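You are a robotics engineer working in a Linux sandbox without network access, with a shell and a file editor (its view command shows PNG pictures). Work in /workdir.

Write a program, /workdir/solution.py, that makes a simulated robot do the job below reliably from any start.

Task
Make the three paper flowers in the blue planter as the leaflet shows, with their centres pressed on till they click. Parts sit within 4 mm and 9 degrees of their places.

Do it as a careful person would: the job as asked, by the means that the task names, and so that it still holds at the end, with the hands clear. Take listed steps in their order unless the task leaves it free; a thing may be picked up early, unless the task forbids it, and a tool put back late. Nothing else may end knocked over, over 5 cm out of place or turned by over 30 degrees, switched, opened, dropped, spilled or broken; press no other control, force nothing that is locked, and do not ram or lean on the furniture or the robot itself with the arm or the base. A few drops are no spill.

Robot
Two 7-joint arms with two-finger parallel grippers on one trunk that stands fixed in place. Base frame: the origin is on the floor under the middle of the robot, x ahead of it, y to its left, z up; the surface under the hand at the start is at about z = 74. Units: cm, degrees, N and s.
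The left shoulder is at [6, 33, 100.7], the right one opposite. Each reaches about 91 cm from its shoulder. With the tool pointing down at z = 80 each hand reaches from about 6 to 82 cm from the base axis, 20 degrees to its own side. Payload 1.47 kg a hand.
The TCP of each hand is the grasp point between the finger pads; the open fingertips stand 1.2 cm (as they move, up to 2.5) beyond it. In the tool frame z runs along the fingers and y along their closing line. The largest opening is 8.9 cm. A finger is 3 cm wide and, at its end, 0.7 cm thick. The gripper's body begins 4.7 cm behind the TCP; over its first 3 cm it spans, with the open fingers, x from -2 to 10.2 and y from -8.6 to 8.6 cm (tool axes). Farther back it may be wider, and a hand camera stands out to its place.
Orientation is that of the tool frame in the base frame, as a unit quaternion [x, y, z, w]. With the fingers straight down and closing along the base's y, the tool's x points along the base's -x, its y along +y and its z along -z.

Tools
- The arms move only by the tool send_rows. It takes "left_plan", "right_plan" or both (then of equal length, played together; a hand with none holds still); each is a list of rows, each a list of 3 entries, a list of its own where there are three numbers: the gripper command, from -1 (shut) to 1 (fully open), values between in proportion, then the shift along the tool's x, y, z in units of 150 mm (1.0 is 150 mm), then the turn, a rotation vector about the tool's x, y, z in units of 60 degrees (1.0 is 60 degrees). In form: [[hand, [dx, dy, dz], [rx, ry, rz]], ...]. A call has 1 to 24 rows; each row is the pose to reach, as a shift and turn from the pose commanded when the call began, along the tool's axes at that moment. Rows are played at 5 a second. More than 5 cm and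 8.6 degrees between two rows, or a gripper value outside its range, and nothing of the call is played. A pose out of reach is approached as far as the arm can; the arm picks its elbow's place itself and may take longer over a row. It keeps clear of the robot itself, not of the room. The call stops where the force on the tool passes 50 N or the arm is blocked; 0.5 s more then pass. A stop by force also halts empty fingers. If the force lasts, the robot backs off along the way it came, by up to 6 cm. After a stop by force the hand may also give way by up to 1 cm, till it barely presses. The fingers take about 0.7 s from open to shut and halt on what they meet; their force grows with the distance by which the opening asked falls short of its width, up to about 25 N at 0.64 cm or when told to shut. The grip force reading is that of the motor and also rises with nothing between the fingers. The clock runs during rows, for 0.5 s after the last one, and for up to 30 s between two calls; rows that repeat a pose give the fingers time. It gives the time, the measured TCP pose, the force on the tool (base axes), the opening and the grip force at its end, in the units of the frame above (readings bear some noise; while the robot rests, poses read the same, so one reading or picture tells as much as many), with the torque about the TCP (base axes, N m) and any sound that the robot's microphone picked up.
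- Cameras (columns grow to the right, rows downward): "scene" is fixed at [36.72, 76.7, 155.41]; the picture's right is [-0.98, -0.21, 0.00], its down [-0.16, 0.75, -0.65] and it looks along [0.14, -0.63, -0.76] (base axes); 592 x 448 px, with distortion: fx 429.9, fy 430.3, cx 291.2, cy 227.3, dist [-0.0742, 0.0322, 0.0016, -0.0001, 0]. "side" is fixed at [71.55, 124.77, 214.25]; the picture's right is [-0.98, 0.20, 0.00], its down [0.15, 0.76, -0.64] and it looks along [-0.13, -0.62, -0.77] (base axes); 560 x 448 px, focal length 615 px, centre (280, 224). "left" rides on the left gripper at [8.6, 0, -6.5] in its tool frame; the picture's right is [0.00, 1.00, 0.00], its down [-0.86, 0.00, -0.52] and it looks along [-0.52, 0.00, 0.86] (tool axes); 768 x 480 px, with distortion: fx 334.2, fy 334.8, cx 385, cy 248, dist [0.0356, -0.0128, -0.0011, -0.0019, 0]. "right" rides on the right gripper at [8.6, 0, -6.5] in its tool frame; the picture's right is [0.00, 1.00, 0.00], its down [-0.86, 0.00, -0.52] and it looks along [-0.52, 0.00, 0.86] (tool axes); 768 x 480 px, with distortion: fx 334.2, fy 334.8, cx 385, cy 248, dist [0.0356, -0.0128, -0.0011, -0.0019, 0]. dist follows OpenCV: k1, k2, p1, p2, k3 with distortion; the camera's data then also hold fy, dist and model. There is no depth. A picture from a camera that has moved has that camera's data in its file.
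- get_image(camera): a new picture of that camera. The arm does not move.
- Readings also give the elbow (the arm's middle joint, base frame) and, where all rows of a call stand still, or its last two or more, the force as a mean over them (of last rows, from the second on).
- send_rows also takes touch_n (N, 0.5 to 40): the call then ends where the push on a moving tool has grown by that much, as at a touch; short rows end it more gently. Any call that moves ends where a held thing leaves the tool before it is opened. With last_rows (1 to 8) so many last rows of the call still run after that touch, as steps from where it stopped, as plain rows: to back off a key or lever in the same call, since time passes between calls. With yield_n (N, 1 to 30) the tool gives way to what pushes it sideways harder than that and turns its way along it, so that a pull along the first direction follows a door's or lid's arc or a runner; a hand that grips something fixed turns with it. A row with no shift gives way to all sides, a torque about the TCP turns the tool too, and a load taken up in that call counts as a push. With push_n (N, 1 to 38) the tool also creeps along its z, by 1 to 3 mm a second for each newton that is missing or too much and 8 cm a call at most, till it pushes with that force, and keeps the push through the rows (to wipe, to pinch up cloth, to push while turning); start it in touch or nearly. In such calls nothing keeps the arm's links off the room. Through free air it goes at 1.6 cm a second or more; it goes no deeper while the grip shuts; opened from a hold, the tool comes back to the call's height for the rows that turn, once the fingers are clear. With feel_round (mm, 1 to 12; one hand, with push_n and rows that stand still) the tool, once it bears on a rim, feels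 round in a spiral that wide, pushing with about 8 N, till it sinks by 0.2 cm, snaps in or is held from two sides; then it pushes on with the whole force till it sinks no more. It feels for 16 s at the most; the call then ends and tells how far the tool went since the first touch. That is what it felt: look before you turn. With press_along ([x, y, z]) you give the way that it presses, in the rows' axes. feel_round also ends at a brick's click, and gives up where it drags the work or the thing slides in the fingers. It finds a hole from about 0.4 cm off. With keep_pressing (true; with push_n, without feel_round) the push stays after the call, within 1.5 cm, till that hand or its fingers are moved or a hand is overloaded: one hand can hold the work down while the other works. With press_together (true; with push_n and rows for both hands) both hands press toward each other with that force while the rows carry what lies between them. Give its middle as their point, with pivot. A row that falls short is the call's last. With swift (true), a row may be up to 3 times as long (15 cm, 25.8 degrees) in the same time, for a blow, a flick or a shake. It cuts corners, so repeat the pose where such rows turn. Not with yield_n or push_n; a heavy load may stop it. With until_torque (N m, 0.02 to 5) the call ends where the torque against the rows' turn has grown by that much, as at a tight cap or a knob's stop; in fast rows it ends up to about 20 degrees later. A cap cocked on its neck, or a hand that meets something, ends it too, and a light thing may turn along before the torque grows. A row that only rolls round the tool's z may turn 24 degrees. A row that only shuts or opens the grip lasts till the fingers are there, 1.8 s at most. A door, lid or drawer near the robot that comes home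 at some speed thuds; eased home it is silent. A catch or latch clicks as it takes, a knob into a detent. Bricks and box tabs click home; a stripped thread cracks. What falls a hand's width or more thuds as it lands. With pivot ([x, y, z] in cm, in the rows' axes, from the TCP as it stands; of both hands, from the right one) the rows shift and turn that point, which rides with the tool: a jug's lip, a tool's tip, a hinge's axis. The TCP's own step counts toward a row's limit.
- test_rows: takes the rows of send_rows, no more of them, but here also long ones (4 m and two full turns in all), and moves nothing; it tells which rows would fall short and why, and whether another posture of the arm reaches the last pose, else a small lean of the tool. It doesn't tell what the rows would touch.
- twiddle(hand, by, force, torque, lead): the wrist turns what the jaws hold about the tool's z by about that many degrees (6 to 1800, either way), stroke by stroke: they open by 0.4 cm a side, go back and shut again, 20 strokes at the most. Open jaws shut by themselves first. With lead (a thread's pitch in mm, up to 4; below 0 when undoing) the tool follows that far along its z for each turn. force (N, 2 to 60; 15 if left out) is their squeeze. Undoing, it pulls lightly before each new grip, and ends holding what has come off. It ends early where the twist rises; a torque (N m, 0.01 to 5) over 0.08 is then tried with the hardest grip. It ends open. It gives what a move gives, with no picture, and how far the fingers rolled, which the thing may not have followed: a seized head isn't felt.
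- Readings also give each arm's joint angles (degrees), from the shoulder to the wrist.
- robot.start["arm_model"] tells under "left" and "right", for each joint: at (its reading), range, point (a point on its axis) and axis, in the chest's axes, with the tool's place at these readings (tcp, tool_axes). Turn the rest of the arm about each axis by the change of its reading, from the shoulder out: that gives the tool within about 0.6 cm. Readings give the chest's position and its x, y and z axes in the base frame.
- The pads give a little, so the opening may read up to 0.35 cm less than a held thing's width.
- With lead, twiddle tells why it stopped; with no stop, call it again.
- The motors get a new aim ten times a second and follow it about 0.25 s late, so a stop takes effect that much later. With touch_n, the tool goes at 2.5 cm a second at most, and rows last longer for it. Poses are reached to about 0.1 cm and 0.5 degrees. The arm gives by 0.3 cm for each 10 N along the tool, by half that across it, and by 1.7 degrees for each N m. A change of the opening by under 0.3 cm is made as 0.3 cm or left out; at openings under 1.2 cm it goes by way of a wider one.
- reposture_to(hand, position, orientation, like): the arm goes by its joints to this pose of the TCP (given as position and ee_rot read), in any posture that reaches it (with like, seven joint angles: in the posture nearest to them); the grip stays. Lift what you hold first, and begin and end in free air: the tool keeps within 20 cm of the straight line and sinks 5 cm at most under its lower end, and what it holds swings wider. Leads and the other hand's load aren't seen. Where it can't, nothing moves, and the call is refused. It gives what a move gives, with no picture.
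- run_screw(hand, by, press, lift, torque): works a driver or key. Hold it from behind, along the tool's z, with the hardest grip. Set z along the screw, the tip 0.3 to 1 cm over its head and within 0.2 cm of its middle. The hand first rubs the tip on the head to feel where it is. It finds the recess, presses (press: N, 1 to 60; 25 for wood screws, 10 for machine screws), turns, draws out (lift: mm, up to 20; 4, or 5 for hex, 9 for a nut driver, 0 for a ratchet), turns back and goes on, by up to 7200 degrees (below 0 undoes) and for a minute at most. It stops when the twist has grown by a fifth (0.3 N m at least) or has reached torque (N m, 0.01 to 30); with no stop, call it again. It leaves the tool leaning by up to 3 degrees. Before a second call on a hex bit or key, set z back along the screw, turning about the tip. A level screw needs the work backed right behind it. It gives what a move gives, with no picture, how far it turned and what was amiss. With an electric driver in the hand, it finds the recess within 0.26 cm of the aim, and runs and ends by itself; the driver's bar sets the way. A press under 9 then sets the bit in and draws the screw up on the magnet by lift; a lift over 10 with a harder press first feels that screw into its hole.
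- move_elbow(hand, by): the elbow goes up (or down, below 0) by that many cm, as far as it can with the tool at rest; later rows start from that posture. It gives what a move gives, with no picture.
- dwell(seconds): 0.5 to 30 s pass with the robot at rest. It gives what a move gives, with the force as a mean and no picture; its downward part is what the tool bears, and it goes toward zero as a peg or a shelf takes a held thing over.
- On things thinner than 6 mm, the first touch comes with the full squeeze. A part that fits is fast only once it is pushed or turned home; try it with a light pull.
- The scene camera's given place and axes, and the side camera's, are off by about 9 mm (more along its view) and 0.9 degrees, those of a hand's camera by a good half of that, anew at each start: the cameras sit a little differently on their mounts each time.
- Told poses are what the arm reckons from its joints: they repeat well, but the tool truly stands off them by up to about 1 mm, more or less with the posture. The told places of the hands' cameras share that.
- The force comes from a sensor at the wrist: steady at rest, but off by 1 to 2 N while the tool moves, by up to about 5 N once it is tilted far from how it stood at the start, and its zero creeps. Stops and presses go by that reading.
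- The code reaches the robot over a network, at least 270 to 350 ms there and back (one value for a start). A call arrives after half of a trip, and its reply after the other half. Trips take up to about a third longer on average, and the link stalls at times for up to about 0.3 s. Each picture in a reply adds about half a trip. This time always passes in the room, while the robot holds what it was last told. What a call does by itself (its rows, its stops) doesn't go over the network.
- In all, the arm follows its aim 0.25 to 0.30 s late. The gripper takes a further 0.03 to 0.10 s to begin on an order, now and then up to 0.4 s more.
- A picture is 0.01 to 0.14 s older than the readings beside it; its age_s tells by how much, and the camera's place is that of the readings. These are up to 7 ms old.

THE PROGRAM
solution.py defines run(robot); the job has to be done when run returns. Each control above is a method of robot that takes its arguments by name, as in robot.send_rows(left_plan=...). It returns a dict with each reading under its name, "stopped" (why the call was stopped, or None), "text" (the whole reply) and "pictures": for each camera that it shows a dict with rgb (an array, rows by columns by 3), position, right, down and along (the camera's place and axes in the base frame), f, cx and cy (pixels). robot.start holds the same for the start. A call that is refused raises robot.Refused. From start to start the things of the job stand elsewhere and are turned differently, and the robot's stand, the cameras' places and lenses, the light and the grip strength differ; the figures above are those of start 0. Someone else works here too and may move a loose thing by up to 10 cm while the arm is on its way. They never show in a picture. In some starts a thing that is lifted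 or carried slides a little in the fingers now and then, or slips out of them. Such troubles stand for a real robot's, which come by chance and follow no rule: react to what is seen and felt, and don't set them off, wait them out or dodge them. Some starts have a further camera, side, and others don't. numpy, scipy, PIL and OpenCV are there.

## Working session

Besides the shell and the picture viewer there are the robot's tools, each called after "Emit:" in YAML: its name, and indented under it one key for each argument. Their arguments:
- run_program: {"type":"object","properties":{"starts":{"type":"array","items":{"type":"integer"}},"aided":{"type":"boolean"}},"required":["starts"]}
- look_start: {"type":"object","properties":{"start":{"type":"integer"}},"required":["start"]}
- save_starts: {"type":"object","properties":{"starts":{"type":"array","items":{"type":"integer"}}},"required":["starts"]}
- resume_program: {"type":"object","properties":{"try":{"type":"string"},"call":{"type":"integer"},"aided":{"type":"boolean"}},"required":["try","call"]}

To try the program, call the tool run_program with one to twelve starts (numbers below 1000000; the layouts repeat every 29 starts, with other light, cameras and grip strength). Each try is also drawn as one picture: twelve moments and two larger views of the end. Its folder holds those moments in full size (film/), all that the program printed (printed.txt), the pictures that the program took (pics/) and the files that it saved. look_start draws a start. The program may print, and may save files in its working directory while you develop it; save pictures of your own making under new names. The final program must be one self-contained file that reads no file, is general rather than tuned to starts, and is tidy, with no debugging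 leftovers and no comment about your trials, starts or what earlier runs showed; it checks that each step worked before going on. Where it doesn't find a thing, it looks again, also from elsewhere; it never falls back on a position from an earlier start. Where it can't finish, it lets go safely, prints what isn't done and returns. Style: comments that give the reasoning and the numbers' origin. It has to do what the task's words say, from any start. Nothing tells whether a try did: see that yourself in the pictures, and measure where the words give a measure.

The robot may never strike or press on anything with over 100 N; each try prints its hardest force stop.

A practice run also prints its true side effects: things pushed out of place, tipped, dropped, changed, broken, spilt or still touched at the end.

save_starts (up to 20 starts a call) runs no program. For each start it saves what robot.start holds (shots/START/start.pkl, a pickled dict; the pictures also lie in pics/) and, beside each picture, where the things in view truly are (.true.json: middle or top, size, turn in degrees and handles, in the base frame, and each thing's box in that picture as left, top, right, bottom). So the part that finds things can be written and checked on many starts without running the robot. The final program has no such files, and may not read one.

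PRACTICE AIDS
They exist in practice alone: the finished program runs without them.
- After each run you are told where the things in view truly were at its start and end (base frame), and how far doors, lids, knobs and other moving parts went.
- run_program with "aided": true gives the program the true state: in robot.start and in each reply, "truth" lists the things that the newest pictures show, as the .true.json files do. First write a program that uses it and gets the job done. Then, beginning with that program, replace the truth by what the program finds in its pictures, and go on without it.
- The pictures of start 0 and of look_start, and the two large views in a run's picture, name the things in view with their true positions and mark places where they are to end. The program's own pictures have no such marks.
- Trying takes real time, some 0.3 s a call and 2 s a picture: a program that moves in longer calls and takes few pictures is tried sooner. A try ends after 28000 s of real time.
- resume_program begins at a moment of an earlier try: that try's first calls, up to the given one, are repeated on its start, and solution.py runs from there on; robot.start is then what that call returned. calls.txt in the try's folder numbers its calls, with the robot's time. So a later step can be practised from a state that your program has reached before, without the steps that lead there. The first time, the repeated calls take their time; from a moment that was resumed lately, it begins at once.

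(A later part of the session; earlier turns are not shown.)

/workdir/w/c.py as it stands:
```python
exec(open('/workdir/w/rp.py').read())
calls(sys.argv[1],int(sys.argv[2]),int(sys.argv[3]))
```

```bash
cd /workdir/w; cat src/g_grasp.py
```

```text
# ---------------------------------------------------------------- grasps

# The leaflet's steps, each with the parts for the holes in the order of HOLES.
STEPS = [[(SHORT, "green"), (SHORT, "green"), (TALL, "green")], [(LEAF, "green")] * 3,
         [(LARGE, "pink"), (LARGE, "pink"), (LARGE, "purple")],
         [(SMALL, "white"), (SMALL, "white"), (SMALL, "orange")], [(CENTRE, "yellow")] * 3]
# In the leaflet the leaves point 35 degrees left of the planter's length, and one petal of each ring along it.
YAW = {LEAF: 35.0}
# Where the hubs come to rest, over the top of the green shaft.
STACK = {LARGE: 0.0, SMALL: 1.15, CENTRE: 2.5}
# The pads' corners go this far over a hub's foot: as low as the petals let them.
PINCH = {LEAF: 0.35, LARGE: 0.5, SMALL: 0.65, CENTRE: 0.35}
STEM_GRIP = 4.4          # below the tip, so that the pads bear on the shaft
PITCHES = (-58, 32)      # on the table, beyond these the hand's back or its camera would touch
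SNUG = 0.9               # the least clearance for slow, straight moves
ASKEW = 10.0             # a part tilted by more is laid flat before it is mounted

# berth is the tool's axes at the flower, or None if the part is only to be laid down again.
Grasp = collections.namedtuple("Grasp", "cost arm yaw pitch berth")


def opening_for(kind):
    """Petals rise outwards, so the fingers get deepest on a ring if they only just pass its hub."""
    return 2 * kind.radius + (0.6 if kind.folds else 1.9 if kind in STEMS else 1.1)


def hover(kind):
    """How high over its way in a part is brought before it is looked at. A stem may have slid 4 cm on the way."""
    return 4.5 if kind in STEMS else 2.5


def waist(kind):
    """The point of a part's axis that is held."""
    return UP * (kind.height - STEM_GRIP if kind in STEMS else 0.8)


def by_top(thing):
    """Whether a part is taken from its top, rather than from its side or foot in order to be turned over."""
    return thing.tilt < (100 if thing.kind in RINGS else 45)


def grasp_pose(thing, yaw, pitch):
    """A standing stem is held with the middle of the pads, all else with their lowest corners."""
    kind, axes = thing.kind, leaning(yaw, pitch)
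    point = apply(thing.pose, waist(kind))
    if kind in STEMS and by_top(thing):
        return frame(point - axes @ (0, 0, 0.6), axes)
    floor = max(apply(thing.pose, kind.points)[:, 2].min(), TABLE)
    if by_top(thing):
        corner = 1.3 * np.clip(lean(inverse(frame(axes=axes)) @ thing.pose) / 20, -1, 1)
        pose = frame(apply(thing.pose, UP * PINCH[kind]) - axes @ (corner, 0, 2.5), axes)
        return shifted(pose, UP * max(0, floor + 0.22 - apply(pose, [(-1.5, 0, 2.5), (1.5, 0, 2.5)])[:, 2].min()))
    # A part that is to be turned over is held as far from the corner as the table allows, or else the other
    # corner would stand out below it afterwards. For that, only the top 6 mm of an upturned hub are held.
    point = apply(thing.pose, UP * 0.58) if thing.tilt > 135 else point + 0.2 * axes[:, 2]
    corner = max(-0.4, 1.5 - (point[2] - floor - 0.12) / max(np.sin(np.radians(abs(pitch))), 0.1))
    return frame(point - axes @ (corner * np.sign(pitch), 0, 2.5), axes)


def squared(kind, hold):
    """A part's pose in the tool once the jaws have centred it and set its axis square to them."""
    axis = hold[:3, 2]
    about = np.cross(axis, axis * [1, 0, 1])
    axes = rotation(about / (norm(about) + 1e-9) * angle_between(axis, axis * [1, 0, 1])) @ hold[:3, :3]
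    return frame(apply(hold, waist(kind)) * [1, 0, 1] - axes @ waist(kind), axes)


def lean(hold):
    """The pitch of the hand at which the part in it is upright."""
    return -np.degrees(np.arctan2(hold[0, 2], -hold[2, 2]))


def resting_pitch(kind, hold):
    """The pitch at which to set a part down, and how far that leaves it from upright. A part that is
    let go within 35 degrees of upright falls on its foot; else it is turned as far as the hand can."""
    if kind in STEMS:   # it would not stay standing, so it is laid flat
        return np.clip(lean(hold) - 90 * np.sign(lean(hold)), *PITCHES), 45
    left = lean(hold) - np.clip(lean(hold), *PITCHES)
    if kind is CENTRE and 35 < abs(left) < 85:   # from there it would tumble over, but on its side it stays put
        left = 85 * np.sign(left)
    return lean(hold) - left, abs(left)


def awkwardness(thing, pose, pitch):
    """How badly a grasp suits the part's shape; None if it cannot work."""
    kind, closing = thing.kind, pose[:3, 1] @ thing.pose[:3, :3]
    skew = np.degrees(np.arcsin(min(abs(closing[2]), 1)))
    leant = lean(inverse(pose) @ thing.pose)
    if skew > 20 or by_top(thing) and abs(leant) > 62:   # at more, the side of the pad would meet the petals
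        return None
    cost = skew / 6 + 3 * sum(abs(pose[:3, 1] @ failed[:, 1]) > 0.9 for failed in thing.failed)
    if kind in (LEAF, SMALL):   # between two petals the fingers get deeper
        cost += (1 + np.cos(np.radians(kind.folds * heading(closing)))) * (1.2 if kind is LEAF else 0.5)
    best = -22 if kind in STEMS else -37 * by_top(thing)
    return cost + abs((leant if by_top(thing) else pitch / 3) - best) / 12


class Planner(Bench):
    """Chooses the arm and the hand's turn for taking a part and for putting it in its place."""

    def flower(self, along):
        """What is mounted over a hole, from the stem up."""
        return sorted((thing for thing in self.things if thing.flower == along), key=lambda thing: thing.pose[2, 3])

    def seat(self, kind, along):
        """The pose of a part in the finished flower, if the stem stands upright."""
        stem = STEPS[0][HOLES.index(along)][0]
        height = 0 if kind in STEMS else COLLAR if kind is LEAF else stem.height - TIP + STACK[kind]
        return self.planter.pose @ frame((along, 0, PLANTER.height - HOLE_DEPTH + height)) @ spin(YAW.get(kind, 0))

    def way_in(self, kind, along):
        """How far a part goes down from where it enters to its seat."""
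        stem = STEPS[0][HOLES.index(along)][0]
        return HOLE_DEPTH if kind in STEMS else self.seat(stem, along)[2, 3] + stem.height - self.seat(kind, along)[2, 3]

    def strain(self, arm, poses, gap, cloud, mate=None, load=None, least=SNUG):
        """The cost of working at these poses, which grows as room, reach and the wrist's turn run out."""
        room, elbow = 3.0, BENT
        for pose in poses:
            joints = arm.solve(pose)
            if joints is None:
                return np.inf
            room, elbow = min(room, clearance(arm, pose, joints, gap, cloud, mate, load)), min(elbow, joints[3])
            if room < least:
                return np.inf
        return 1.5 * (3 - room) + (joints[6] / 110) ** 2 + BENT - elbow

    def berths(self, arm, thing, hold, along):
        """The ways (cost, the part's pose) in which an arm can put the part that it holds so on its seat."""
        kind, mates = thing.kind, [mate for mate in self.flower(along) if mate is not thing]
        cloud = self.cloud(arm, [thing, *mates] + [self.planter] * (kind in STEMS))
        mate = np.vstack([mate.cloud for mate in mates] + [self.planter.cloud])
        rises = np.linspace(0, self.way_in(kind, along) + hover(kind) + 0.5, 3)
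        for turn in np.arange(0, 360, 360 / (kind.folds or 18)):
            seat = self.seat(kind, along) @ spin(turn)
            poses = [shifted(seat, UP * rise) @ inverse(hold) for rise in rises]
            cost = self.strain(arm, poses, opening_for(kind), cloud, mate, (kind, hold))
            if cost < np.inf:
                yield cost, seat

    def mates(self, thing):
        """The points of a part, and of the flower that it is on."""
        return np.vstack([mate.cloud for mate in (self.flower(thing.flower) if thing.flower is not None else [thing])])

    def headroom(self, thing, pose):
        """How far the tool must rise from a grasp for its fingertips to pass 3 cm over the part or its flower."""
        return self.mates(thing)[:, 2].max() + 3.0 - apply(pose, (0, 0, 2.5))[2]

    def grasps(self, thing, arms=None, least=SNUG):
        """The grasps (cost, arm, yaw, pitch) that leave this much room and have a way out, cheapest first."""
        kind, found, routes = thing.kind, [], {}
        pitches = ((PITCHES[0], -45, -30, 0, 15, PITCHES[1]) if thing.tilt > 45
                   else (-30, -20, -8) if kind in STEMS else (-55, -46, -38, -25, -8, 15))
        floor = thing.cloud[:, 2].min()
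        for arm in arms or self.arms:
            cloud = self.cloud(arm, self.flower(thing.flower) if thing.flower is not None else [thing])
            routes[arm] = Route(arm, cloud)
            under = (cloud[:, 2] < floor + 0.6) & (floor > TABLE + 3)   # the pads may touch what a dropped part lies on
            cloud, mate = cloud[~under], np.vstack([self.mates(thing), cloud[under]])
            for yaw, pitch in itertools.product(range(0, 360, 15 if least >= SNUG else 5), pitches):
                pose = grasp_pose(thing, yaw, pitch)
                cost = awkwardness(thing, pose, pitch)
                if cost is not None:
                    over = shifted(pose, UP * self.headroom(thing, pose))
                    cost += self.strain(arm, [pose, over], opening_for(kind), cloud, mate, least=least)
                    found += [(cost, arm, yaw, pitch, over)] * bool(cost < np.inf)
        for *grasp, over in sorted(found, key=lambda grasp: grasp[0]):
            if routes[grasp[1]].leads_out(over):
                yield grasp

    def cramped(self, thing):
        """Whether a loose part lies so near the planter that the flowers will be in the way of taking it."""
        if thing.kind in STEMS or norm(self.planter.cloud[:, :2] - thing.middle[:2], axis=1).min() > 12:
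            return False
        now = self.things
        self.things = [other for other in now if other.kind not in STEMS]
        self.things += [Thing(kind, colour, self.seat(kind, along))
                        for step in STEPS[:3] for along, (kind, colour) in zip(HOLES, step)]
        cramped = next(self.grasps(thing, least=1.6), None) is None
        self.things = now
        return cramped

    def ready(self, thing):
        """Whether a part lies so that it can be held well enough for mounting."""
        if thing.kind is CENTRE:   # one that is askew shows it by resting neither on the table nor on a board
            return thing.tilt < ASKEW and abs(abs(thing.pose[2, 3] - TABLE - BOARD / 2) - BOARD / 2) < 0.22
        return thing.kind in STEMS or thing.tilt < ASKEW

    def choose(self, thing, along, arms=None, least=SNUG):
        """The best grasp: one in which the part can go to its seat, or else one in which it can be laid down
        better; or None. As a last resort it may be with either arm, in finer turns and with half the room."""
        best, detour = Grasp(np.inf, None, 0, 0, None), 8.0
        for cost, arm, yaw, pitch in self.grasps(thing, arms, least):
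            if cost >= best.cost:
                break
            hold = squared(thing.kind, inverse(grasp_pose(thing, yaw, pitch)) @ thing.pose)
            options = [(detour + resting_pitch(thing.kind, hold)[1] / 3, None)] * (not thing.sunk)
            if along is not None and self.ready(thing) and (thing.kind in STEMS or -50 < lean(hold) < -20):
                options += [(more, (seat @ inverse(hold))[:3, :3]) for more, seat in self.berths(arm, thing, hold, along)]
            for more, berth in options:
                if cost + more < best.cost:
                    best = Grasp(cost + more, arm, yaw, pitch, berth)
        if best.arm is None and (arms or least == SNUG):
            return self.choose(thing, along, None, SNUG if arms else SNUG / 2)
        return best if best.arm else None

    def obstacle(self, thing):
        """A loose neighbour that can be taken, and without which this part could be taken too; or None."""
        now = self.things
        for other in now:
            if other is not thing and other.kind.bore and other.flower is None \
                    and norm(other.middle - thing.middle) < other.kind.span + thing.kind.height / 2 + 6:
                self.things = [rest for rest in now if rest is not other]
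                helps = next(self.grasps(thing), None)
                self.things = now
                if helps and self.choose(other, None):
                    return other
        return None

    def dragging(self, thing):
        """The arm, and its shut fingertips' way for drawing a part into the open: clear of it, just over it,
        on it, and at the end of the stroke. The hand may lean to any side, so as to reach in under the flowers."""
        top = apply(thing.pose, waist(thing.kind))
        top[2] += thing.kind.radius if 45 < thing.tilt < 135 else thing.kind.height / 2
        others = np.vstack([self.room] + [other.cloud for other in self.things if other is not thing])
        others = others[others[:, 2] < top[2] + 5, :2]
        outwards = sorted(circle(1, 0, 12), key=lambda way: -sum(
            min(norm(others - (top + way * far)[:2], axis=1).min(), 9) for far in (1.5, 3, 4.5)))[:3]
        clouds, options = {arm: self.cloud(arm, [thing]) for arm in self.arms}, []
        leans = itertools.product(self.arms, range(0, 360, 10), (15, 0, -15, -35), (0, 33, -33, 48, -48))
        for arm, yaw, pitch, roll in leans:
            axes = leaning(yaw, pitch) @ rotation([roll, 0, 0])
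            tip = -np.sign(np.round(axes[2], 3)) * (1.3, 0.6, 0) + UP * fingertip(0)   # the end that is lowest
            pose = frame(top + 0.2 * outwards[0] - axes @ tip, axes)
            if (joints := arm.solve(pose)) is not None:
                options.append((clearance(arm, pose, joints, 0, clouds[arm]) - max(0, BENT - joints[3]) / 30, arm, pose))
        options = sorted(options, key=lambda option: -option[0])[:20]
        for far, (room, arm, pose), way in itertools.product((4.0, 2.0), options, outwards):
            shifts = (far / 2 * way + 2 * UP, 0.7 * UP, 0, far * way)
            poses = [shifted(pose, shift) for shift in shifts]
            if self.strain(arm, poses, 0, clouds[arm], least=np.clip(0.7 * room, 0.25, SNUG)) < np.inf \
                    and Route(arm, clouds[arm]).leads_out(poses[0]):
                return arm, poses
        raise Trouble(f"no way to get at the {thing}")

    def clearing(self, arm):
        """The tool pose at which to lay the load down: on the bare strip of table before the boards,
        which both arms reach from all sides, and as far from other things as may be."""
        thing, hold = arm.load, arm.hold
        pitch = resting_pitch(thing.kind, hold)[0]
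        ends = np.vstack([apply(hold, thing.kind.points), corners(*finger_boxes(arm.gap)[0])])
        body = np.vstack([corners(*box) for box in HAND])   # if this would touch first, the load is let go a little higher
        cloud, options = self.cloud(arm), []
        for spot in grid([35.0, 38.0], np.arange(-24, 25, 4.0), [TABLE]).reshape(-1, 3):
            free = norm(cloud[cloud[:, 2] < TABLE + 20, :2] - spot[:2], axis=1).min()
            for yaw in range(0, 360, 30) if free > max(thing.kind.span, thing.kind.height / 3) + 2 else ():
                axes = leaning(yaw, pitch)
                pose = frame(spot - axes @ apply(hold, thing.kind.middle) * [1, 1, 0] - (ends @ axes[2]).min() * UP, axes)
                pose[2, 3] = max(pose[2, 3], TABLE + BOARD + 1.0 - (body @ axes[2]).min())
                poses = [pose, shifted(pose, 6 * UP)]
                cost = self.strain(arm, poses, opening_for(thing.kind), cloud, load=(thing.kind, hold))
                if thing.kind in STEMS:   # with its tip towards this arm's side, the same arm can take it to stand it up
                    cost += 6 * (1 - arm.side * (axes @ hold[:3, 2])[1])
                options.append((cost + max(0, 14 - free) + abs(spot[1]) / 15 + norm(spot - thing.middle) / 20, pose))
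        cost, pose = min(options, key=lambda option: option[0], default=(np.inf, None))
        if cost == np.inf:
            raise Trouble(f"no room to lay down the {thing}")
        return pose
```

```bash
cd /workdir/w; cat src/h_job.py
```

```text
# ---------------------------------------------------------------- the job

# How far a part in the fingers may be off: along the jaws, across them and along its axis, and about these.
FIRM = np.array([0.1, 0.08, 0.04, 0.2, 0.3, 3.0])
SLID = np.array([0.5, 0.3, 0.3, 1, 6, 16.0])
NOISE = 25.0   # so much of a fit's cost may come from the blur and grain of a picture
PLANTED = np.array([0.15, 0.15, 0.15, 2, 2, 6.0])   # a stem may lean in its hole by 2.6 degrees
# From this depth on a part is past the last rim that it can land on, and falls home if it is let go.
THREADED = {SHORT: 1.0, TALL: 1.0, LEAF: TIP + 0.7, LARGE: 0.7, SMALL: 0.7, CENTRE: 0.3}
TOUCH = 3.0   # just over the 1 to 2 N by which the force reading is off while the tool moves
# Where to try when a part lands on a rim: a sunflower spiral, as a bore takes its stem from only 0.6 mm off.
PECKS = [apply(spin(137.5 * i), (0.05 * np.sqrt(i), 0, 0)) for i in range(8)]


class Job(Planner):
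    """The handling itself, and the order in which it is done."""

    def check_hold(self, arm):
        """See that the load is still in the fingers, and measure how it sits there. One picture tells
        little of a tilt, so the part counts as sitting as it was grasped unless it has plainly slid."""
        self.check_grip(arm)
        thing, view = arm.load, self.look(arm)
        believed, jaws = view.tool @ arm.grasped, view.tool[:3, 1]
        across = np.cross(jaws, believed[:3, 2]) / norm(np.cross(jaws, believed[:3, 2]))
        axes = np.column_stack([across, np.cross(believed[:3, 2], across), believed[:3, 2]])
        joint = frame(apply(believed, waist(thing.kind)), axes)
        # A stem can slide a long way through the fingers, down to its tip.
        slides = range(6) if thing.kind in STEMS else () if thing.kind is CENTRE else (0,)
        guesses = [(0, FIRM)] + [(slid, SLID) for slid in slides]
        best = np.inf
        for slid, spread in guesses:
            thing.pose = believed @ frame(-UP * slid)
            if best > NOISE and self.refine(thing, [view], spread, joint):
                cost = thing.cost if spread is FIRM else 2 * thing.cost + NOISE   # a looser fit always gains a little
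                if cost < best:
                    best, arm.hold = cost, inverse(view.tool) @ thing.pose
                    arm.grasped = arm.grasped if spread is FIRM else arm.hold
        thing.pose = arm.pose @ arm.hold
        if best == np.inf:
            raise Trouble(f"the {thing} is not seen in the fingers")

    def rise(self, arm, height, step=1.0):
        """Go straight up, as far as the arm reaches."""
        for part in (1, 0.75, 0.5, 0.25):
            joints = arm.solve(shifted(arm.pose, UP * height * part))
            if joints is not None and joints[3] > min(arm.joints[3] - 3, BENT):
                return arm.move(shifted(arm.pose, UP * height * part), step)

    def let_go(self, arm, height):
        thing, arm.load = arm.load, None
        arm.grip(opening_for(thing.kind))
        self.rise(arm, height)

    def take(self, thing, arm, yaw, pitch):
        """Go down on a part that has just been located, and shut the fingers on it."""
        kind, pose = thing.kind, grasp_pose(thing, yaw, pitch)
        # The petals of a ring that is askew or on edge leave its hub open only along its axis.
        way = thing.pose[:3, 2] if kind in RINGS and by_top(thing) and thing.tilt > ASKEW else UP
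        over = 1.3 * way * [1, 1, 0] + UP * self.headroom(thing, pose)
        self.travel(arm, shifted(pose, over))
        before, view = thing.middle, self.look(arm)
        found = self.refine(thing, [view], np.array([0.3, 0.3, 0.02, 0.3, 0.3, 1.0]), frame(before))
        hidden = self.shown(thing, view) < 0.1   # by the fingers, as it is from over some grasps
        if not (found or hidden) or norm(thing.middle - before) > 0.5:
            raise Trouble(f"the {thing} is no longer where it was")
        pose = grasp_pose(thing, yaw, pitch)
        arm.move(shifted(pose, over - 0.5 * UP))
        if not arm.line(shifted(pose, 1.3 * way), 0.4, touch_n=TOUCH)["stopped"]:
            arm.line(pose, 0.1, touch_n=2.0)
        # The pads must overlap the hub by 1.5 mm at least.
        if (arm.pose - pose)[:3, 3] @ way < (1.0 if kind in STEMS else kind.height - PINCH[kind] - 0.15):
            arm.grip(0)
            if abs(arm.gap - 2 * kind.radius) < 0.3:
                arm.load = thing
                arm.hold = arm.grasped = squared(kind, inverse(arm.pose) @ thing.pose)
                return
            arm.grip(opening_for(kind))
        arm.move(shifted(arm.pose, 1.3 * way), 0.4)
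        arm.move(shifted(pose, over), 1.0)
        raise Trouble(f"the fingers did not get hold of the {thing}")

    def examine(self, arm, thing, axes):
        """Locate a loose part from near. If it is gone, see whether the same pictures show it elsewhere."""
        views = self.stereo(arm, thing, axes)
        found = self.locate(thing, views)
        if not thing.sunk and (not found or thing.misfit > 0.1 or thing.kind is CENTRE):   # it may lie another way up
            found = self.make_out(thing, views)
        if not found:
            self.forget(thing)
            self.find_parts(views)
            raise Trouble(f"the {thing} is no longer where it was")

    def fetch(self, thing, along, grasp):
        """Look closely at a part and pick it up. Returns the grasp that was used."""
        try:
            for _ in range(3):
                before, planned = thing.pose, grasp
                grasp.arm.grip(opening_for(thing.kind))
                self.examine(grasp.arm, thing, leaning(grasp.yaw, 0))
                grasp = self.choose(thing, along, [grasp.arm] if norm(thing.pose - before) < 0.5 else None)
                if grasp is None:
                    raise Trouble(f"no way to take hold of the {thing}")
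                if grasp.arm is planned.arm and abs(wrap(grasp.yaw - planned.yaw)) < 50:
                    break
            self.take(thing, grasp.arm, grasp.yaw, grasp.pitch)
        except Trouble:
            thing.failed.append(leaning(planned.yaw, planned.pitch))
            raise
        sunk, thing.sunk, thing.failed = thing.sunk, 0.0, []
        self.rise(grasp.arm, sunk + 3.0, 0.6)
        self.check_hold(grasp.arm)
        return grasp

    def lay_down(self, arm):
        """Put the load on the table by touch, as it may hang lower than it is thought to."""
        thing, pose = arm.load, self.clearing(arm)
        self.travel(arm, shifted(pose, 5 * UP))
        if not arm.line(shifted(pose, 1.2 * UP), 0.3, touch_n=TOUCH)["stopped"]:
            arm.line(shifted(pose, -0.3 * UP), 0.1, touch_n=2.0)
        self.let_go(arm, 7)
        self.examine(arm, thing, pose[:3, :3])

    def pivot(self, along):
        """The point about which a stem leans in its hole."""
        return self.hole(along) - UP * HOLE_DEPTH / 2

    def measure(self, thing, views, heights=()):
        """Fit a mounted part on its seat, at these heights over it and where it was last known, and in other turns if
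        need be. A fit counts only if a part on a stem can be so: nearly level, over the hole, and not below its seat."""
        kind, before, seat, fits = thing.kind, thing.pose, self.seat(thing.kind, thing.flower), []
        heights = [0] + [height for height in (*heights, self.errors(thing)[0]) if height > 0.5]
        for turn in range(0, 360 // kind.folds, 15) if kind.folds else [0]:
            for height in heights:
                thing.pose = frame(seat[:3, 3] + UP * height) @ spin(heading(before[:, 0]) + turn)
                if self.refine(thing, views, PLANTED, frame(self.pivot(thing.flower))):
                    over, beside, _ = self.errors(thing)
                    fits += [(thing.misfit, thing.pose)] * bool(thing.tilt < 15 and over > -0.6 and beside < 0.9)
            if any(found[0] < MISFIT / 3 for found in fits):
                break
        thing.misfit, thing.pose = min(fits, key=lambda found: found[0], default=(1.0, before))
        return bool(fits)

    def verify(self, arm, thing, axes):
        """Measure a mounted part, looking again from elsewhere if the first pictures do not show it."""
        return any(self.measure(thing, views) for views in itertools.islice(self.sightings(arm, thing, axes), 3))

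    def inspect(self, arm, thing, axes):
        """Measure the top part of a flower. If it is not there, either it or the planter has gone elsewhere."""
        if not self.verify(arm, thing, axes):
            if not self.follow_planter(arm):
                self.forget(thing)
            raise Trouble(f"the {thing} is not where it should be")

    def find_way_in(self, arm, along, axes):
        """Measure a flower as it stands. Returns the point where the next part enters, and the stem's direction."""
        flower, hole = self.flower(along), self.hole(along)
        if not flower:
            for views in itertools.islice(self.sightings(arm, Thing(HOLE, "dark", frame(hole)), axes), 2):
                found = [point for view in views if (point := find_hole(view, hole)) is not None]
                if found:
                    return np.mean(found, axis=0), UP
            self.follow_planter(arm)
            raise Trouble("the hole is not where it was")
        top = flower[0] if flower[-1].kind is LEAF else flower[-1]   # the leaves sit too low to tell the lean
        if top is flower[-1] or not self.verify(arm, top, axes):
            self.inspect(arm, flower[-1], axes)
        axis = top.pose[:3, 2] if top.kind in STEMS else top.middle - self.pivot(along)
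        axis = axis / norm(axis)
        height = self.seat(flower[0].kind, along)[2, 3] + flower[0].kind.height
        return top.middle + axis * (height - top.middle[2]), axis

    def slide(self, arm, start, axis, depth):
        """Lower the load along the stem's axis, gently where it may land. Returns how far below start it got."""
        def gone():
            return (start[:3, 3] - arm.load.pose[:3, 3]) @ axis

        # It may land as it enters, on the shoulder below the tip, and on its seat.
        stages = [(0.5, 0.1, TOUCH), (depth - 0.7, 0.3, TOUCH), (depth + 0.3, 0.1, TOUCH)]
        if arm.load.kind is LEAF:   # a firmer push takes it over the shoulder's very edge
            stages[1:1] = [(TIP - 0.5, 0.3, TOUCH), (TIP + 0.8, 0.1, 2 * TOUCH)]
        arm.move(shifted(start, -axis * gone()) @ inverse(arm.hold), 0.3)
        for end, step, force in stages:
            goal = shifted(start, -axis * end) @ inverse(arm.hold)
            if end > gone() + 0.05 and arm.line(goal, step, touch_n=force)["stopped"]:
                break
        self.check_grip(arm)
        return gone()

    def insert(self, arm, start, axis, depth):
        """Feel the load down to its seat. Where it lands short, lift it a little and try beside."""
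        arm.clicked = arm.load.clicked
        for offset in PECKS:
            if self.slide(arm, shifted(start, offset), axis, depth) > THREADED[arm.load.kind]:
                return True
            arm.move(shifted(arm.pose, 0.4 * axis), 0.2)
        arm.move(shifted(start, 2.5 * axis) @ inverse(arm.hold), 0.6)
        return False

    def release(self, arm, along):
        """Leave the load on its flower."""
        thing = arm.load
        thing.flower, thing.clicked, thing.sunk = along, arm.clicked, HOLE_DEPTH * (thing.kind in STEMS)
        self.let_go(arm, self.headroom(thing, arm.pose))

    def mount(self, arm, along, known):
        """Bring the load over its flower, slide it on, and let go. False if it cannot be done in this hold.
        known is the way in, if this arm has measured it already."""
        thing, depth = arm.load, self.way_in(arm.load.kind, along)
        for way in (known, None, None, None):
            berths = list(self.berths(arm, thing, arm.hold, along))
            if not berths:
                return False
            seat = min(berths, key=lambda berth: berth[0])[1]
            entry, axis = way or self.find_way_in(arm, along, (seat @ inverse(arm.hold))[:3, :3])
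            start = frame(entry, tipped(axis) @ seat[:3, :3])
            self.travel(arm, shifted(start, hover(thing.kind) * axis) @ inverse(arm.hold))
            self.check_hold(arm)
            if arm.line(shifted(start, 0.8 * axis) @ inverse(arm.hold), 0.4, touch_n=TOUCH)["stopped"]:
                arm.move(shifted(arm.pose, 0.8 * axis), 0.4)   # the load hangs lower than it seemed to
            self.check_hold(arm)
            if self.insert(arm, start, axis, depth):
                self.release(arm, along)
                return True
        return False

    def errors(self, thing):
        """How far a mounted part is over its seat, beside it, and turned from its place."""
        seat = self.seat(thing.kind, thing.flower)
        turn = wrap(heading(thing.pose[:, 0]) - heading(seat[:, 0]), 360 / thing.kind.folds) if thing.kind.folds else 0
        return thing.pose[2, 3] - seat[2, 3], norm(thing.pose[:2, 3] - seat[:2, 3]), turn

    def seated(self, thing, margin=1.0):
        """Whether a part is down to within the task's 4 mm, and turned right to within this share of its 9 degrees."""
        height, _, turn = self.errors(thing)
        return height < 0.4 and abs(turn) < 9 * margin

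    def fell_home(self, kind, colour, along):
        """Whether a lost part is on its flower after all, having slipped out over it."""
        seat = self.seat(kind, along)
        thing = Thing(kind, colour, seat)
        thing.flower, thing.sunk = along, HOLE_DEPTH * (kind in STEMS)
        arm = self.nearest(seat[:3, 3])
        views = self.stereo(arm, thing, leaning(self.far_side(arm, seat[:3, 3]), 0))
        shoulder = [self.way_in(kind, along) - TIP] * (kind is LEAF)   # a leaf pair may rest on the top of the shaft
        self.measure(thing, views, shoulder)
        self.things += [thing] * bool(thing.misfit < MISFIT / 2)
        return thing in self.things

    def nearest(self, point):
        """The arm to use at a point. One that is already out is preferred, as that saves a change of arms."""
        return min(self.arms, key=lambda arm: norm(arm.shoulder - point) + 8 * (norm(arm.pose - self.home(arm)) < 1))

    def add(self, kind, colour, along):
        """Make one attempt at adding a part to a flower."""
        if self.missing(kind, colour) and self.fell_home(kind, colour, along):
            return
        self.search(kind, colour)
        loose = [thing for thing in self.things if (thing.kind, thing.colour, thing.flower) == (kind, colour, None)]
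        if not loose:   # it may have been taken for another of its colour, so all these are sought afresh
            self.things = [thing for thing in self.things if thing.colour != colour or thing.flower is not None]
            raise Trouble(f"no {colour} {kind.name} is in sight")
        thing = min(loose, key=lambda thing: len(thing.failed) * 15 + thing.middle[0])
        # The flower is measured first, while nothing in the fingers hides it.
        planned = self.choose(thing, along)
        if planned is None:
            return self.make_room(thing)
        ways = {} if planned.berth is None else {planned.arm: self.find_way_in(planned.arm, along, planned.berth)}
        grasp = self.fetch(thing, along, planned)
        if grasp.berth is not None and self.mount(grasp.arm, along, ways.get(grasp.arm)):
            self.inspect(grasp.arm, thing, grasp.arm.pose[:3, :3])

    def regrasp(self, thing, turn=0):
        """Take hold of the top part of a flower so that it can be turned by so much and lifted off. Returns the arm."""
        kind, along = thing.kind, thing.flower
        cloud = {arm: self.cloud(arm, self.flower(along)) for arm in self.arms}
        for _, arm, yaw, pitch in self.grasps(thing):
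            poses = [shifted(grasp_pose(thing, yaw + turn, pitch), UP * rise) for rise in (0, self.way_in(kind, along) + 2)]
            if self.strain(arm, poses, opening_for(kind), cloud[arm], self.mates(thing)) < np.inf:
                arm.grip(opening_for(kind))
                self.inspect(arm, thing, leaning(yaw, 0))
                self.take(thing, arm, yaw, pitch)
                return arm
        raise Trouble(f"no way to take hold of the {thing} on its flower")

    def adjust(self, thing):
        """Lift the top part of a flower a little, turn it towards its place and lower it."""
        along, depth = thing.flower, self.way_in(thing.kind, thing.flower)
        arm = self.regrasp(thing, np.clip(-self.errors(thing)[2], -30, 30))
        axis, (height, _, turn) = thing.pose[:3, 2], self.errors(thing)
        start = shifted(thing.pose, axis * (depth - height)) @ spin(np.clip(-turn, -30, 30))
        thing.flower = None
        arm.move(shifted(arm.pose, 0.25 * axis), 0.1)
        if self.insert(arm, start, axis, depth):
            self.release(arm, along)
            self.inspect(arm, thing, arm.pose[:3, :3])

    def strip(self, thing):
        """Lift the top part off a flower, to get at one under it that has been knocked out of place."""
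        depth = self.way_in(thing.kind, thing.flower)
        arm = self.regrasp(thing)
        thing.flower = None
        arm.move(shifted(arm.pose, thing.pose[:3, 2] * (depth + 2)), 0.2)
        self.check_hold(arm)

    def press(self, along):
        """Push a centre straight down with the shut fingertips, harder step by step, till it clicks.
        A stem has play in its hole, so the fingertips also draw the flower upright and keep it so."""
        centre = self.flower(along)[-1]
        options = []
        for arm, yaw in itertools.product(self.arms, range(0, 360, 15)):
            pose = frame(centre.middle + UP * (CENTRE.height / 2 + fingertip(0)), leaning(yaw, 0))
            cost = self.strain(arm, [pose, shifted(pose, 4 * UP)], 0, self.cloud(arm, self.flower(along)))
            cost += norm(centre.middle - arm.shoulder) / 30 + (arm is not self.nearest(centre.middle))
            options.append((cost, arm, yaw))
        cost, arm, yaw = min(options, key=lambda option: option[0])
        if cost == np.inf:
            raise Trouble("no room to press the centre")
        arm.grip(0)
        self.find_way_in(arm, along, leaning(yaw, 0))
        pose = frame(apply(centre.pose, UP * CENTRE.height) + UP * fingertip(0), leaning(yaw, 0))
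        self.travel(arm, shifted(pose, 3 * UP))
        self.look(arm)
        arm.move(shifted(pose, 0.8 * UP))
        arm.clicked = centre.clicked
        if arm.line(shifted(pose, -0.6 * UP), 0.1, touch_n=2.0)["stopped"]:
            upright, given = (self.hole(along) - arm.pose[:3, 3]) * [1, 1, 0], np.zeros(3)
            arm.send([shifted(arm.pose, upright * part) for part in (0, 0, 0.25, 0.5, 0.75, 1, 1)], push_n=4)
            for force in (8, 13, 18, 23, 28, 33, 38, 38):
                if arm.clicked:
                    break
                # The arm gives sideways under the push. Each step takes that back, and the last call undoes it.
                back = (self.hole(along) - arm.pose[:3, 3]) * [1.3, 1.3, 0]
                given += back
                arm.send([shifted(arm.pose, back)] * 8, push_n=force)
            arm.send([shifted(arm.pose, -given * min(row / 4, 1)) for row in range(1, 9)], push_n=1)
        centre.clicked = arm.clicked
        arm.move(shifted(arm.pose, 4 * UP), 0.5)
        self.inspect(arm, centre, pose[:3, :3])

    def review(self, along, occasion):
        """Measure all that shows of a flower once more. The occasion only tells one review from another."""
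        _, leaves, *upper = self.flower(along)
        arm = self.nearest(leaves.middle)
        axes = leaning(self.far_side(arm, leaves.middle), 0)
        if upper:
            views = self.stereo(arm, upper[-1], axes)
            seen = [self.measure(part, views) for part in upper]
            if not seen[-1]:
                self.inspect(arm, upper[-1], axes)
        self.measure(leaves, self.stereo(arm, leaves, axes))

    def unload(self):
        """Lay down whatever a task has left in the fingers, so that each task begins with empty hands."""
        for arm in self.arms:
            if arm.load and not self.dropped(arm):
                self.lay_down(arm)

    def move_aside(self, thing):
        """Pick up a part that is in the way or hard to get at; unload then lays it in the open."""
        grasp = self.choose(thing, None)
        if grasp is None:
            return self.make_room(thing)
        self.fetch(thing, None, grasp)

    def make_room(self, thing):
        """No hand can get at a part. Take away the neighbour that is in the way, or else draw the part into
        the open under a light push of the fingertips, whose rubber grips better than the table does."""
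        arm = self.nearest(thing.middle)
        self.examine(arm, thing, leaning(self.far_side(arm, thing.middle), 0))
        if next(self.grasps(thing), None):
            return
        if other := self.obstacle(thing):
            return self.move_aside(other)
        arm, (clear, over, start, end) = self.dragging(thing)
        arm.grip(0)
        self.travel(arm, clear)
        self.look(arm)
        if not arm.line(over, 0.3, touch_n=TOUCH)["stopped"] \
                and arm.line(shifted(start, -0.6 * UP), 0.1, touch_n=2.0)["stopped"]:
            arm.move(shifted(arm.pose, -0.08 * UP))   # some 3 N more, by the arm's give
            arm.line(shifted(arm.pose, (end - start)[:3, 3]), 0.3, touch_n=10)
            thing.pose = shifted(thing.pose, (arm.pose - start)[:3, 3] * [1, 1, 0])
        arm.move(shifted(arm.pose, 0.7 * UP), 0.3)
        arm.move(clear, 0.5)
        self.examine(arm, thing, leaning(self.far_side(arm, thing.middle), 0))

    def tasks(self):
        """What is left to do, in the leaflet's order, as (action, its arguments, the tries allowed). Parts are
        set right while they are on top, and to well within the tolerance, as later steps may shift them a little."""
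        if not self.surveyed:
            yield from ((self.survey, (shift,), 1) for shift in (0, 3, -3, 6))
            return
        for thing in self.things if len(self.flower(HOLES[-1])) == 0 else ():
            if thing.kind.bore and self.cramped(thing):
                yield self.move_aside, (thing,), 4
        for along in HOLES:
            flower = self.flower(along)
            if self.slips and len(flower) > 1 and not any(self.missing(*part) for part in KIT):
                yield self.review, (along, self.slips), 1   # what fell may have struck a flower
            if not all(self.seated(part, 0.85) for part in flower[1:-1]) and not flower[-1].clicked:
                yield self.strip, (flower[-1],), 3
        for number, step in enumerate(STEPS):
            for along, (kind, colour) in zip(HOLES, step):
                flower = self.flower(along)
                if len(flower) == number:
                    yield self.add, (kind, colour, along), 12
                elif len(flower) == number + 1 and not self.seated(flower[-1], 0.6):
                    yield self.adjust, (flower[-1],), 5
        for along in HOLES:
            flower = self.flower(along)
            if len(flower) == len(STEPS) and (not flower[-1].clicked or self.errors(flower[-1])[1] > 0.22):
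                yield self.press, (along,), 4
        for along in HOLES:
            if len(self.flower(along)) == len(STEPS):
                yield self.review, (along, "finished"), 1

    def make_flowers(self):
        """Do the first open task, again and again. The tasks follow from the state, so a mishap only adds to them."""
        tries = collections.Counter()
        for _ in range(120):   # some twenty tasks, and room for repeats
            task = next((task for task in self.tasks() if tries[task] < task[2]), None)
            if task is None:
                return
            tries[task] += 1
            try:
                self.unload()
                task[0](*task[1])
                self.unload()
            except (Trouble, ValueError) as trouble:   # the second: a fit or a choice had nothing to go on
                print(f"Trying again: {trouble}.")

    def shortfalls(self):
        """What is not as it should be, by the newest measurement of each part. A stem's lean shows in the parts on it."""
        for along, name in zip(HOLES, ("first end", "other end", "middle")):
            flower = self.flower(along)
            for kind, colour in [step[HOLES.index(along)] for step in STEPS[len(flower):]]:
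                yield f"the {name} flower lacks its {colour} {kind.name}"
            for thing in flower:
                if not self.seated(thing) or thing.kind not in STEMS and self.errors(thing)[1] > 0.4:
                    yield f"the {thing} of the {name} flower is out of place"
                elif thing.kind is CENTRE and not thing.clicked:
                    yield f"the centre of the {name} flower has not clicked"

    def stand_back(self):
        """Put down whatever is held, on the spot if there is no way elsewhere, and take both hands away."""
        def lower(arm):
            if arm.load:
                arm.line(shifted(arm.pose, UP * (TABLE - arm.load.cloud[:, 2].min())), 0.3, touch_n=TOUCH)
                self.let_go(arm, 7)

        for action in [self.unload] + [functools.partial(step, arm) for step in (lower, self.park) for arm in self.arms]:
            try:
                action()
            except Trouble as trouble:
                print(f"Cannot stand back fully: {trouble}.")


def run(robot):
    job = Job(robot)
    try:
        job.make_flowers()
    except Exception as error:   # whatever has gone wrong, the hands must still let go and the state be told
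        print(f"Giving up: {error!r}.")
    job.stand_back()
    shortfalls = list(job.shortfalls())
    print("Not done: " + "; ".join(shortfalls) + "." if shortfalls else "Done: the three flowers are made.")
```

```bash
cd /workdir/w; python c.py 068_start106 521 527 | cut -c1-260; cat src/d_arm.py src/e_motion.py
```

```text
521 send_rows left 2 {} [47.68, -12.3, 78.03] J [32, 34, 15, 112, -53, 17, 62] F [0.4, 0.4, -0.4] gap 2.08  
522 send_rows left 6 {} [47.64, -12.29, 81.06] J [30, 30, 18, 112, -49, 20, 57] F [0.5, 0.4, -0.9] gap 2.08  
523 get_image 580_left.png
524 send_rows left 7 {} [47.64, -12.25, 90.05] J [24, 21, 27, 112, -35, 29, 45] F [0.3, 0.7, -0.4] gap 2.08  
525 send_rows left 3 {} [47.7, -12.3, 93.03] J [22, 18, 29, 111, -31, 33, 41] F [0.2, 0.7, -0.6] gap 0.0 stopped in row 3 ( thud
526 send_rows left 9 {} [44.75, -2.34, 95.77] J [15, -6, 27, 140, -9, 11, 16] F [0.4, 0.2, -0.9] gap 0.0  
527 get_image 584_left.png
# ---------------------------------------------------------------- arms

FULL_GAP = 8.9
WRIST_BEHIND = 24.7   # from the TCP back to the sixth joint, by the arm model
REACH = 64.7          # shoulder to wrist: 64.9 at full stretch
BENT = 46.0           # with the elbow straighter than this the arm moves badly, so that is a last resort
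PACE = 1.3            # cm a row: a stop comes 0.3 s late, and a blow at this pace stays well under 100 N
NEAREST = 27.0        # nearer than this the forearm folds on to the upper arm


class Arm:
    """One arm with its gripper and camera. Poses are where the camera says that the tool is."""

    def __init__(self, robot, name, readings):
        self.robot, self.name, self.readings = robot, name, readings
        self.side = 1 if name == "left" else -1
        model = robot.start["arm_model"][name]
        chest = frame(readings["chest position"], np.array(readings["chest axes"]).T)
        self.zero = np.array(model["at"])
        self.limits = np.array(model["range"]) + [6, -6]
        self.pivots = apply(chest, model["point"])
        self.axes = np.array(model["axis"]) @ chest[:3, :3].T
        self.axes /= norm(self.axes, axis=1, keepdims=True)
        self.tool = rigid(chest @ frame(model["tcp"], np.array(model["tool_axes"]).T))
        self.limits[5, 0] = 10        # at 0 the wrist's first and last joints line up, and it turns wildly
        self.shoulder = self.pivots[0]
        self.camera_in_tool = CAMERA_IN_TOOL   # as it is told
        self.mount = np.eye(4)        # the camera's true place, seen from its told one
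        self.offset = np.zeros(3)     # takes this arm's measurements into the frame of both
        self.error = np.eye(4)        # the tool by the camera less the tool by the joints, up to 2.5 mm
        self.table_colour = None
        self.opening = self.gap
        self.load = None              # the thing in the fingers
        self.hold = None              # its pose in the tool frame
        self.grasped = None           # the same as it was when taken, or after it last slid
        self.clicked = False          # whether a snap has been heard since this was last reset
        self.view = View(robot.start["pictures"][name], self)   # the newest picture

    @property
    def joints(self):
        return np.array(self.readings[self.name + "_joint angles"], float)

    @property
    def gap(self):
        return float(self.readings[self.name + "_finger_gap"])

    @property
    def told(self):
        axes = Rotation.from_quat(self.readings[self.name + "_ee_rot"]).as_matrix()
        return frame(self.readings[self.name + "_position"], axes)

    @property
    def pose(self):
        told = self.told
        return frame(told[:3, 3] + self.error[:3, 3], told[:3, :3] @ self.error[:3, :3])

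    def forward(self, joints):
        """The tool's pose, and each joint's point and axis."""
        axes, point = np.eye(3), np.zeros(3)
        pivots, hinges = np.empty((7, 3)), np.empty((7, 3))
        for i, turn in enumerate(self.axes * (joints - self.zero)[:, None]):
            pivots[i], hinges[i] = axes @ self.pivots[i] + point, axes @ self.axes[i]
            axes = axes @ rotation(turn)
            point = pivots[i] - axes @ self.pivots[i]
        return frame(point, axes) @ self.tool, pivots, hinges

    def solve(self, pose):
        """Joint angles for a pose, or None. The spare freedom keeps the third and fifth joints near
        zero: the elbow then stands over the line from shoulder to wrist, not out in the room."""
        wrist = pose[:3, 3] - WRIST_BEHIND * pose[:3, 2] - self.shoulder
        if norm(wrist) > REACH + 8:   # the sixth joint lies 7.6 beside the tool's axis
            return None
        joints = np.array([-self.side * heading(wrist), 15, 0, 85, 0, 70, 0])
        now, _, hinges = self.forward(joints)
        rest = now[:3, :3].T @ pose[:3, :3]
        roll = heading([rest[0, 0] + rest[1, 1], rest[1, 0] - rest[0, 1]])
        joints[6] = roll * np.sign(hinges[6] @ now[:3, 2])
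        dislike = np.array([0, 0, 16, 0, 1, 0, 0])
        for _ in range(25):
            now, pivots, hinges = self.forward(joints)
            miss = np.r_[pose[:3, 3] - now[:3, 3], 20 * np.radians(turn_of(pose[:3, :3] @ now[:3, :3].T))]
            if np.abs(miss).max() < 0.05:
                joints[6] = wrap(joints[6])
                inside = np.all((joints > self.limits[:, 0]) & (joints < self.limits[:, 1]))
                return joints if inside and NEAREST < norm(pivots[5] - self.shoulder) < REACH else None
            jacobian = np.vstack([np.cross(hinges, now[:3, 3] - pivots).T, 20 * hinges.T])
            left, gains, right = np.linalg.svd(jacobian)
            step = np.degrees((miss @ left * gains / (gains ** 2 + 0.3)) @ right[:6])
            spare = right[6]
            step -= 0.7 * spare * (spare @ (dislike * (joints + step))) / (spare @ (dislike * spare) + 0.05)
            joints += step * min(1, 25 / np.abs(step).max())
            joints[3] = max(joints[3], 12)
        return None

    def call(self, control, **arguments):
        try:
            reply = getattr(self.robot, control)(**arguments)
        except self.robot.Refused as refusal:
            raise Trouble(f"{control} was refused: {refusal}") from None
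        self.readings.update(reply)
        self.clicked |= "snap" in str(reply.get("heard"))
        if self.load:
            self.load.pose = self.pose @ self.hold
        return reply

    def send(self, poses, **options):
        back = inverse(self.pose)
        command = float(np.clip(2 * self.opening / FULL_GAP - 1, -1, 1))
        rows = [[command, ((back @ pose)[:3, 3] / 15).tolist(), (turn_of(back @ pose) / 60).tolist()] for pose in poses]
        return self.call("send_rows", **{self.name + "_plan": rows}, **options)

    def line(self, goal, step=PACE, **options):
        """Go straight to a pose; the reply says whether something stopped the tool."""
        while True:
            start = self.pose
            way = inverse(start) @ goal
            count = int(max(norm(way[:3, 3]) / step, norm(turn_of(way)) / 4)) + 1
            reply = self.send([between(start, goal, (i + 1) / count) for i in range(min(count, 24))], **options)
            if count <= 24 or reply["stopped"]:
                return reply

    def move(self, goal, step=PACE):
        """Go straight to a pose through what should be free air. Rows count from the pose last
        aimed at, which after a push is not where the tool is; a second go makes up for that."""
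        for allowed in (0.4, 1.0):
            stopped = self.line(goal, step)["stopped"]
            if stopped:
                raise Trouble(f"the {self.name} arm was stopped: {stopped}")
            if norm(self.pose[:3, 3] - goal[:3, 3]) < allowed:
                return
        raise Trouble(f"the {self.name} arm fell short")

    def swing(self, goal, joints, splits=2):
        """Go by the joints, as long runs of rows would let the elbow drift. The robot refuses
        very wide swings, which are then made in halves; False if it refuses these too."""
        axes = Rotation.from_matrix(goal[:3, :3] @ self.error[:3, :3].T)
        try:
            reply = self.call("reposture_to", hand=self.name, position=(goal[:3, 3] - self.error[:3, 3]).tolist(),
                              orientation=axes.as_quat().tolist(), like=joints.tolist())
        except Trouble:
            halfway = (self.joints + joints) / 2
            return splits > 0 and self.swing(self.forward(halfway)[0], halfway, splits - 1) \
                and self.swing(goal, joints, splits - 1)
        if reply["stopped"]:
            raise Trouble(f"the {self.name} arm was stopped: {reply['stopped']}")
        return True

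    def grip(self, opening):
        self.opening = opening
        self.send([self.pose] * 2)

    def look(self):
        self.view = View(self.call("get_image", camera=self.name)["pictures"][self.name], self)
        self.trust(self.view)
        return self.view

    def trust(self, view):
        """The camera's place agrees with the pictures better than the told pose of the tool does."""
        told, seen = view.told_tool, view.tool
        self.error = frame(seen[:3, 3] - told[:3, 3], told[:3, :3].T @ seen[:3, :3])
        if self.load:
            self.load.pose = seen @ self.hold


# ---------------------------------------------------------------- moving among things

# The rest of the hand as boxes in the tool frame, +y half: the body in three steps, the box on
# its back, the camera and the camera's stalk. Measured in the fixed cameras' pictures.
HAND = [((-2.3, 0, -8), (2.3, 5.2, -4.7)), ((-3.0, 0, -11.5), (3.0, 5.2, -8)),
        ((-3.8, 0, -16), (3.8, 5.2, -11.5)), ((-5.5, 0, -12), (-3.2, 1.8, -8)),
        ((7.2, 0, -10), (11.3, 2.2, -5.8)), ((3.5, 0, -13.5), (8.5, 1.2, -8.5))]
LINK_RADII = np.array([9.0, 8.0, 8.0, 7.0, 5.5])
ROOMY = 2.5   # clearance for moves by the joints, whose path is known only to about 1 cm


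def links(pose, pivots, hinges):
    """The arm as a chain of points: shoulder, elbow, both ends of the forearm, and down the wrist."""
    forearm = hinges[4] * (hinges[4] @ (pivots[5] - pivots[3]))
    return np.vstack([pivots[0], pivots[3], pivots[5] - forearm, pivots[5], apply(pose, [(0, 0, -25), (0, 0, -19)])])


def box_distance(points, boxes):
    low, high = np.array(boxes, float).transpose(1, 0, 2)
    outside = np.maximum(np.maximum(low - points[:, None], points[:, None] - high), 0)
    return np.sqrt((outside ** 2).sum(-1).min(initial=1e4))


def clearance(arm, pose, joints, gap, cloud, mate=None, load=None):
    """How far the arm, hand and load (kind, pose in the tool) stay from a cloud of points and the table.
    The points of mate, the flower that is being worked on, do not count against pads and load."""
    boxes = finger_boxes(gap) + HAND
    back = inverse(pose)

    def near(points):
        local = apply(back, points)
        local = local[norm(local - [1, 0, -5], axis=1) < 19]
        local[:, 1] = np.abs(local[:, 1])
        return local

    room = box_distance(near(cloud), boxes)
    if mate is not None:   # it is centred between the fingers, so less room will do
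        room = min(room, box_distance(near(mate), boxes[2:]) + 0.7)
    lowest = np.array(boxes[2:], float).mean(1) @ (pose[2, :3] * [1, 0, 1]) + pose[2, 3] - np.array(
        [np.abs(pose[2, :3]) @ [(b[0] - a[0]) / 2, b[1], (b[2] - a[2]) / 2] for a, b in boxes[2:]])
    room = min(room, lowest.min() - TABLE - BOARD)
    if load:
        kind, hold = load
        local = apply(inverse(pose @ hold), cloud) - UP * kind.height / 2
        beside = np.maximum(norm(local[:, :2], axis=1) - kind.span, 0)
        room = min(room, np.hypot(beside, np.maximum(np.abs(local[:, 2]) - kind.height / 2, 0)).min())
    chain = links(*arm.forward(joints))
    for start, end, radius in zip(chain, chain[1:], LINK_RADII):
        way, points = end - start, cloud - start
        along = np.clip(points @ way / (way @ way), 0, 1)
        room = min(room, np.sqrt(((points - along[:, None] * way) ** 2).sum(1).min()) - radius)
    return min(room, (chain[2:, 2] - LINK_RADII[1:]).min() - TABLE - BOARD)


def arm_cloud(arm, joints):
    """An arm at rest, as points that the other arm must keep clear of."""
    pose, *hinges = arm.forward(joints)
    chain = links(pose, *hinges)
    ball = lathe((0.7, -0.7), (1, 0), (0.7, 0.7))[::3]
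    skin = [start + (end - start) * part + ball * radius for start, end, radius in zip(chain, chain[1:], LINK_RADII)
            for part in np.linspace(0, 1, int(norm(end - start) / 7) + 2)]
    hand = np.vstack([corners(*box) * [1, side, 1] for box in finger_boxes(arm.gap) + HAND for side in (1, -1)])
    return np.vstack(skin + [apply(pose, hand)])


class Route:
    """Plans one arm's way among fixed points, with the opening and the load that it has now."""

    def __init__(self, arm, cloud, margin=ROOMY):
        self.arm, self.cloud, self.margin = arm, cloud, margin
        self.load = (arm.load.kind, arm.hold) if arm.load else None

    def room(self, pose, joints):
        """Clearance, counting the table and the pegs on the boards against fingertips and load too."""
        ends = apply(pose, corners(*finger_boxes(self.arm.gap)[0]) * [1, 0, 1])
        if self.load:
            ends = np.vstack([ends, apply(pose @ self.load[1], self.load[0].points)])
        return min(clearance(self.arm, pose, joints, self.arm.gap, self.cloud, load=self.load),
                   ends[:, 2].min() - TABLE - BOARD)

    def roomy(self, pose, least):
        joints = self.arm.solve(pose)
        return joints is not None and joints[3] > BENT and self.room(pose, joints) > least

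    def ladder(self, pose, joints, retreat=False):
        """Roomy places (pose, joints, corners of the way there) on the way up from a pose. The way bends where
        the reach ends or something overhangs, towards the shoulder if it can; in a retreat it does so at once."""
        least = min(self.room(pose, joints) - 0.3, 1.0)
        inwards = heading(self.arm.shoulder - pose[:3, 3])
        bends = [np.zeros(3)] + [apply(spin(inwards + turn), (far, 0, 0))
                                 for turn in (0, 180, 45, -45, 90, -90, 135, -135) for far in (1.5, 3)]
        bends = bends[2:3] * retreat + bends
        rungs, way, last = [], [pose], None
        for _ in range(10):
            if self.room(pose, joints) > self.margin:
                rungs.append((pose, joints, way))
            for bend in bends:
                higher = shifted(pose, 3 * UP + bend)
                solved = self.arm.solve(higher)
                if solved is not None and solved[3] > min(joints[3], BENT) and self.room(higher, solved) > least:
                    pose, joints, way, last = higher, solved, way[:-1 if bend is last else None] + [higher], bend
                    break
            else:
                break
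        return rungs

    def leads_out(self, pose):
        """Whether there is a way up from a pose to the free air over the flowers."""
        return any(rung[0][2, 3] > TABLE + 12 for rung in self.ladder(pose, self.arm.solve(pose)))

    def free(self, start, end):
        """Whether the way by the joints is roomy, and sags less than the 5 cm that the robot allows."""
        count = int(np.abs((end[1] - start[1]) * [1, 1, 0.7, 0.8, 0.5, 0.5, 0.25]).max() / 3) + 2
        floor = min(start[0][2, 3], end[0][2, 3]) - 4
        for part in sorted(np.arange(1, count) / count, key=lambda part: abs(part - 0.5)):
            joints = start[1] + (end[1] - start[1]) * part
            pose = self.arm.forward(joints)[0]
            if pose[2, 3] < floor or self.room(pose, joints) < self.margin:
                return False
        return True

    def straight(self, goal):
        """Whether a nearby pose can be reached on a straight line, in the posture that the arm has."""
        start, joints = self.arm.pose, self.arm.joints
        way = inverse(start) @ goal
        length, turn = norm(way[:3, 3]), norm(turn_of(way))
        if length > 22 or turn > 35:
            return False
        least = np.clip(self.room(start, joints) - 0.3, 0.3, 1.0)
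        for part in np.linspace(0, 1, int(length / 1.5 + turn / 8) + 2)[1:]:
            pose, before = between(start, goal, part), joints
            joints = self.arm.solve(pose)
            if joints is None or np.abs(joints - before).max() > 30 or self.room(pose, joints) < least:
                return False
        return True

    def plan(self, goal, start=None):
        """The lowest pair of rungs, over the start (pose, joints) and over the goal, with a free way between."""
        joints = self.arm.solve(goal)
        if joints is None or self.room(goal, joints) < -0.3:
            return None
        for retreat in (False, True):
            pairs = itertools.product(enumerate(self.ladder(*(start or (self.arm.pose, self.arm.joints)), retreat)),
                                      enumerate(self.ladder(goal, joints, retreat)))
            for (_, first), (_, last) in sorted(pairs, key=lambda pair: pair[0][0] + pair[1][0]):
                if self.free(first, last):
                    return first, last
        return None

    def follow(self, goal):
        """Go to the goal; False if there is no way."""
        if self.straight(goal):
            self.arm.move(goal)
            return True
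        for _ in range(4):
            plan = self.plan(goal)
            if plan is None:
                return False
            start, end = plan
            if len(start[2]) == 1:
                if not self.arm.swing(*end[:2]):
                    return False
                for pose in end[2][-2::-1]:
                    self.arm.move(pose)
                return True
            for pose in start[2][1:]:   # then plan again, from the posture that the arm has chosen
                self.arm.move(pose)
        return False
```

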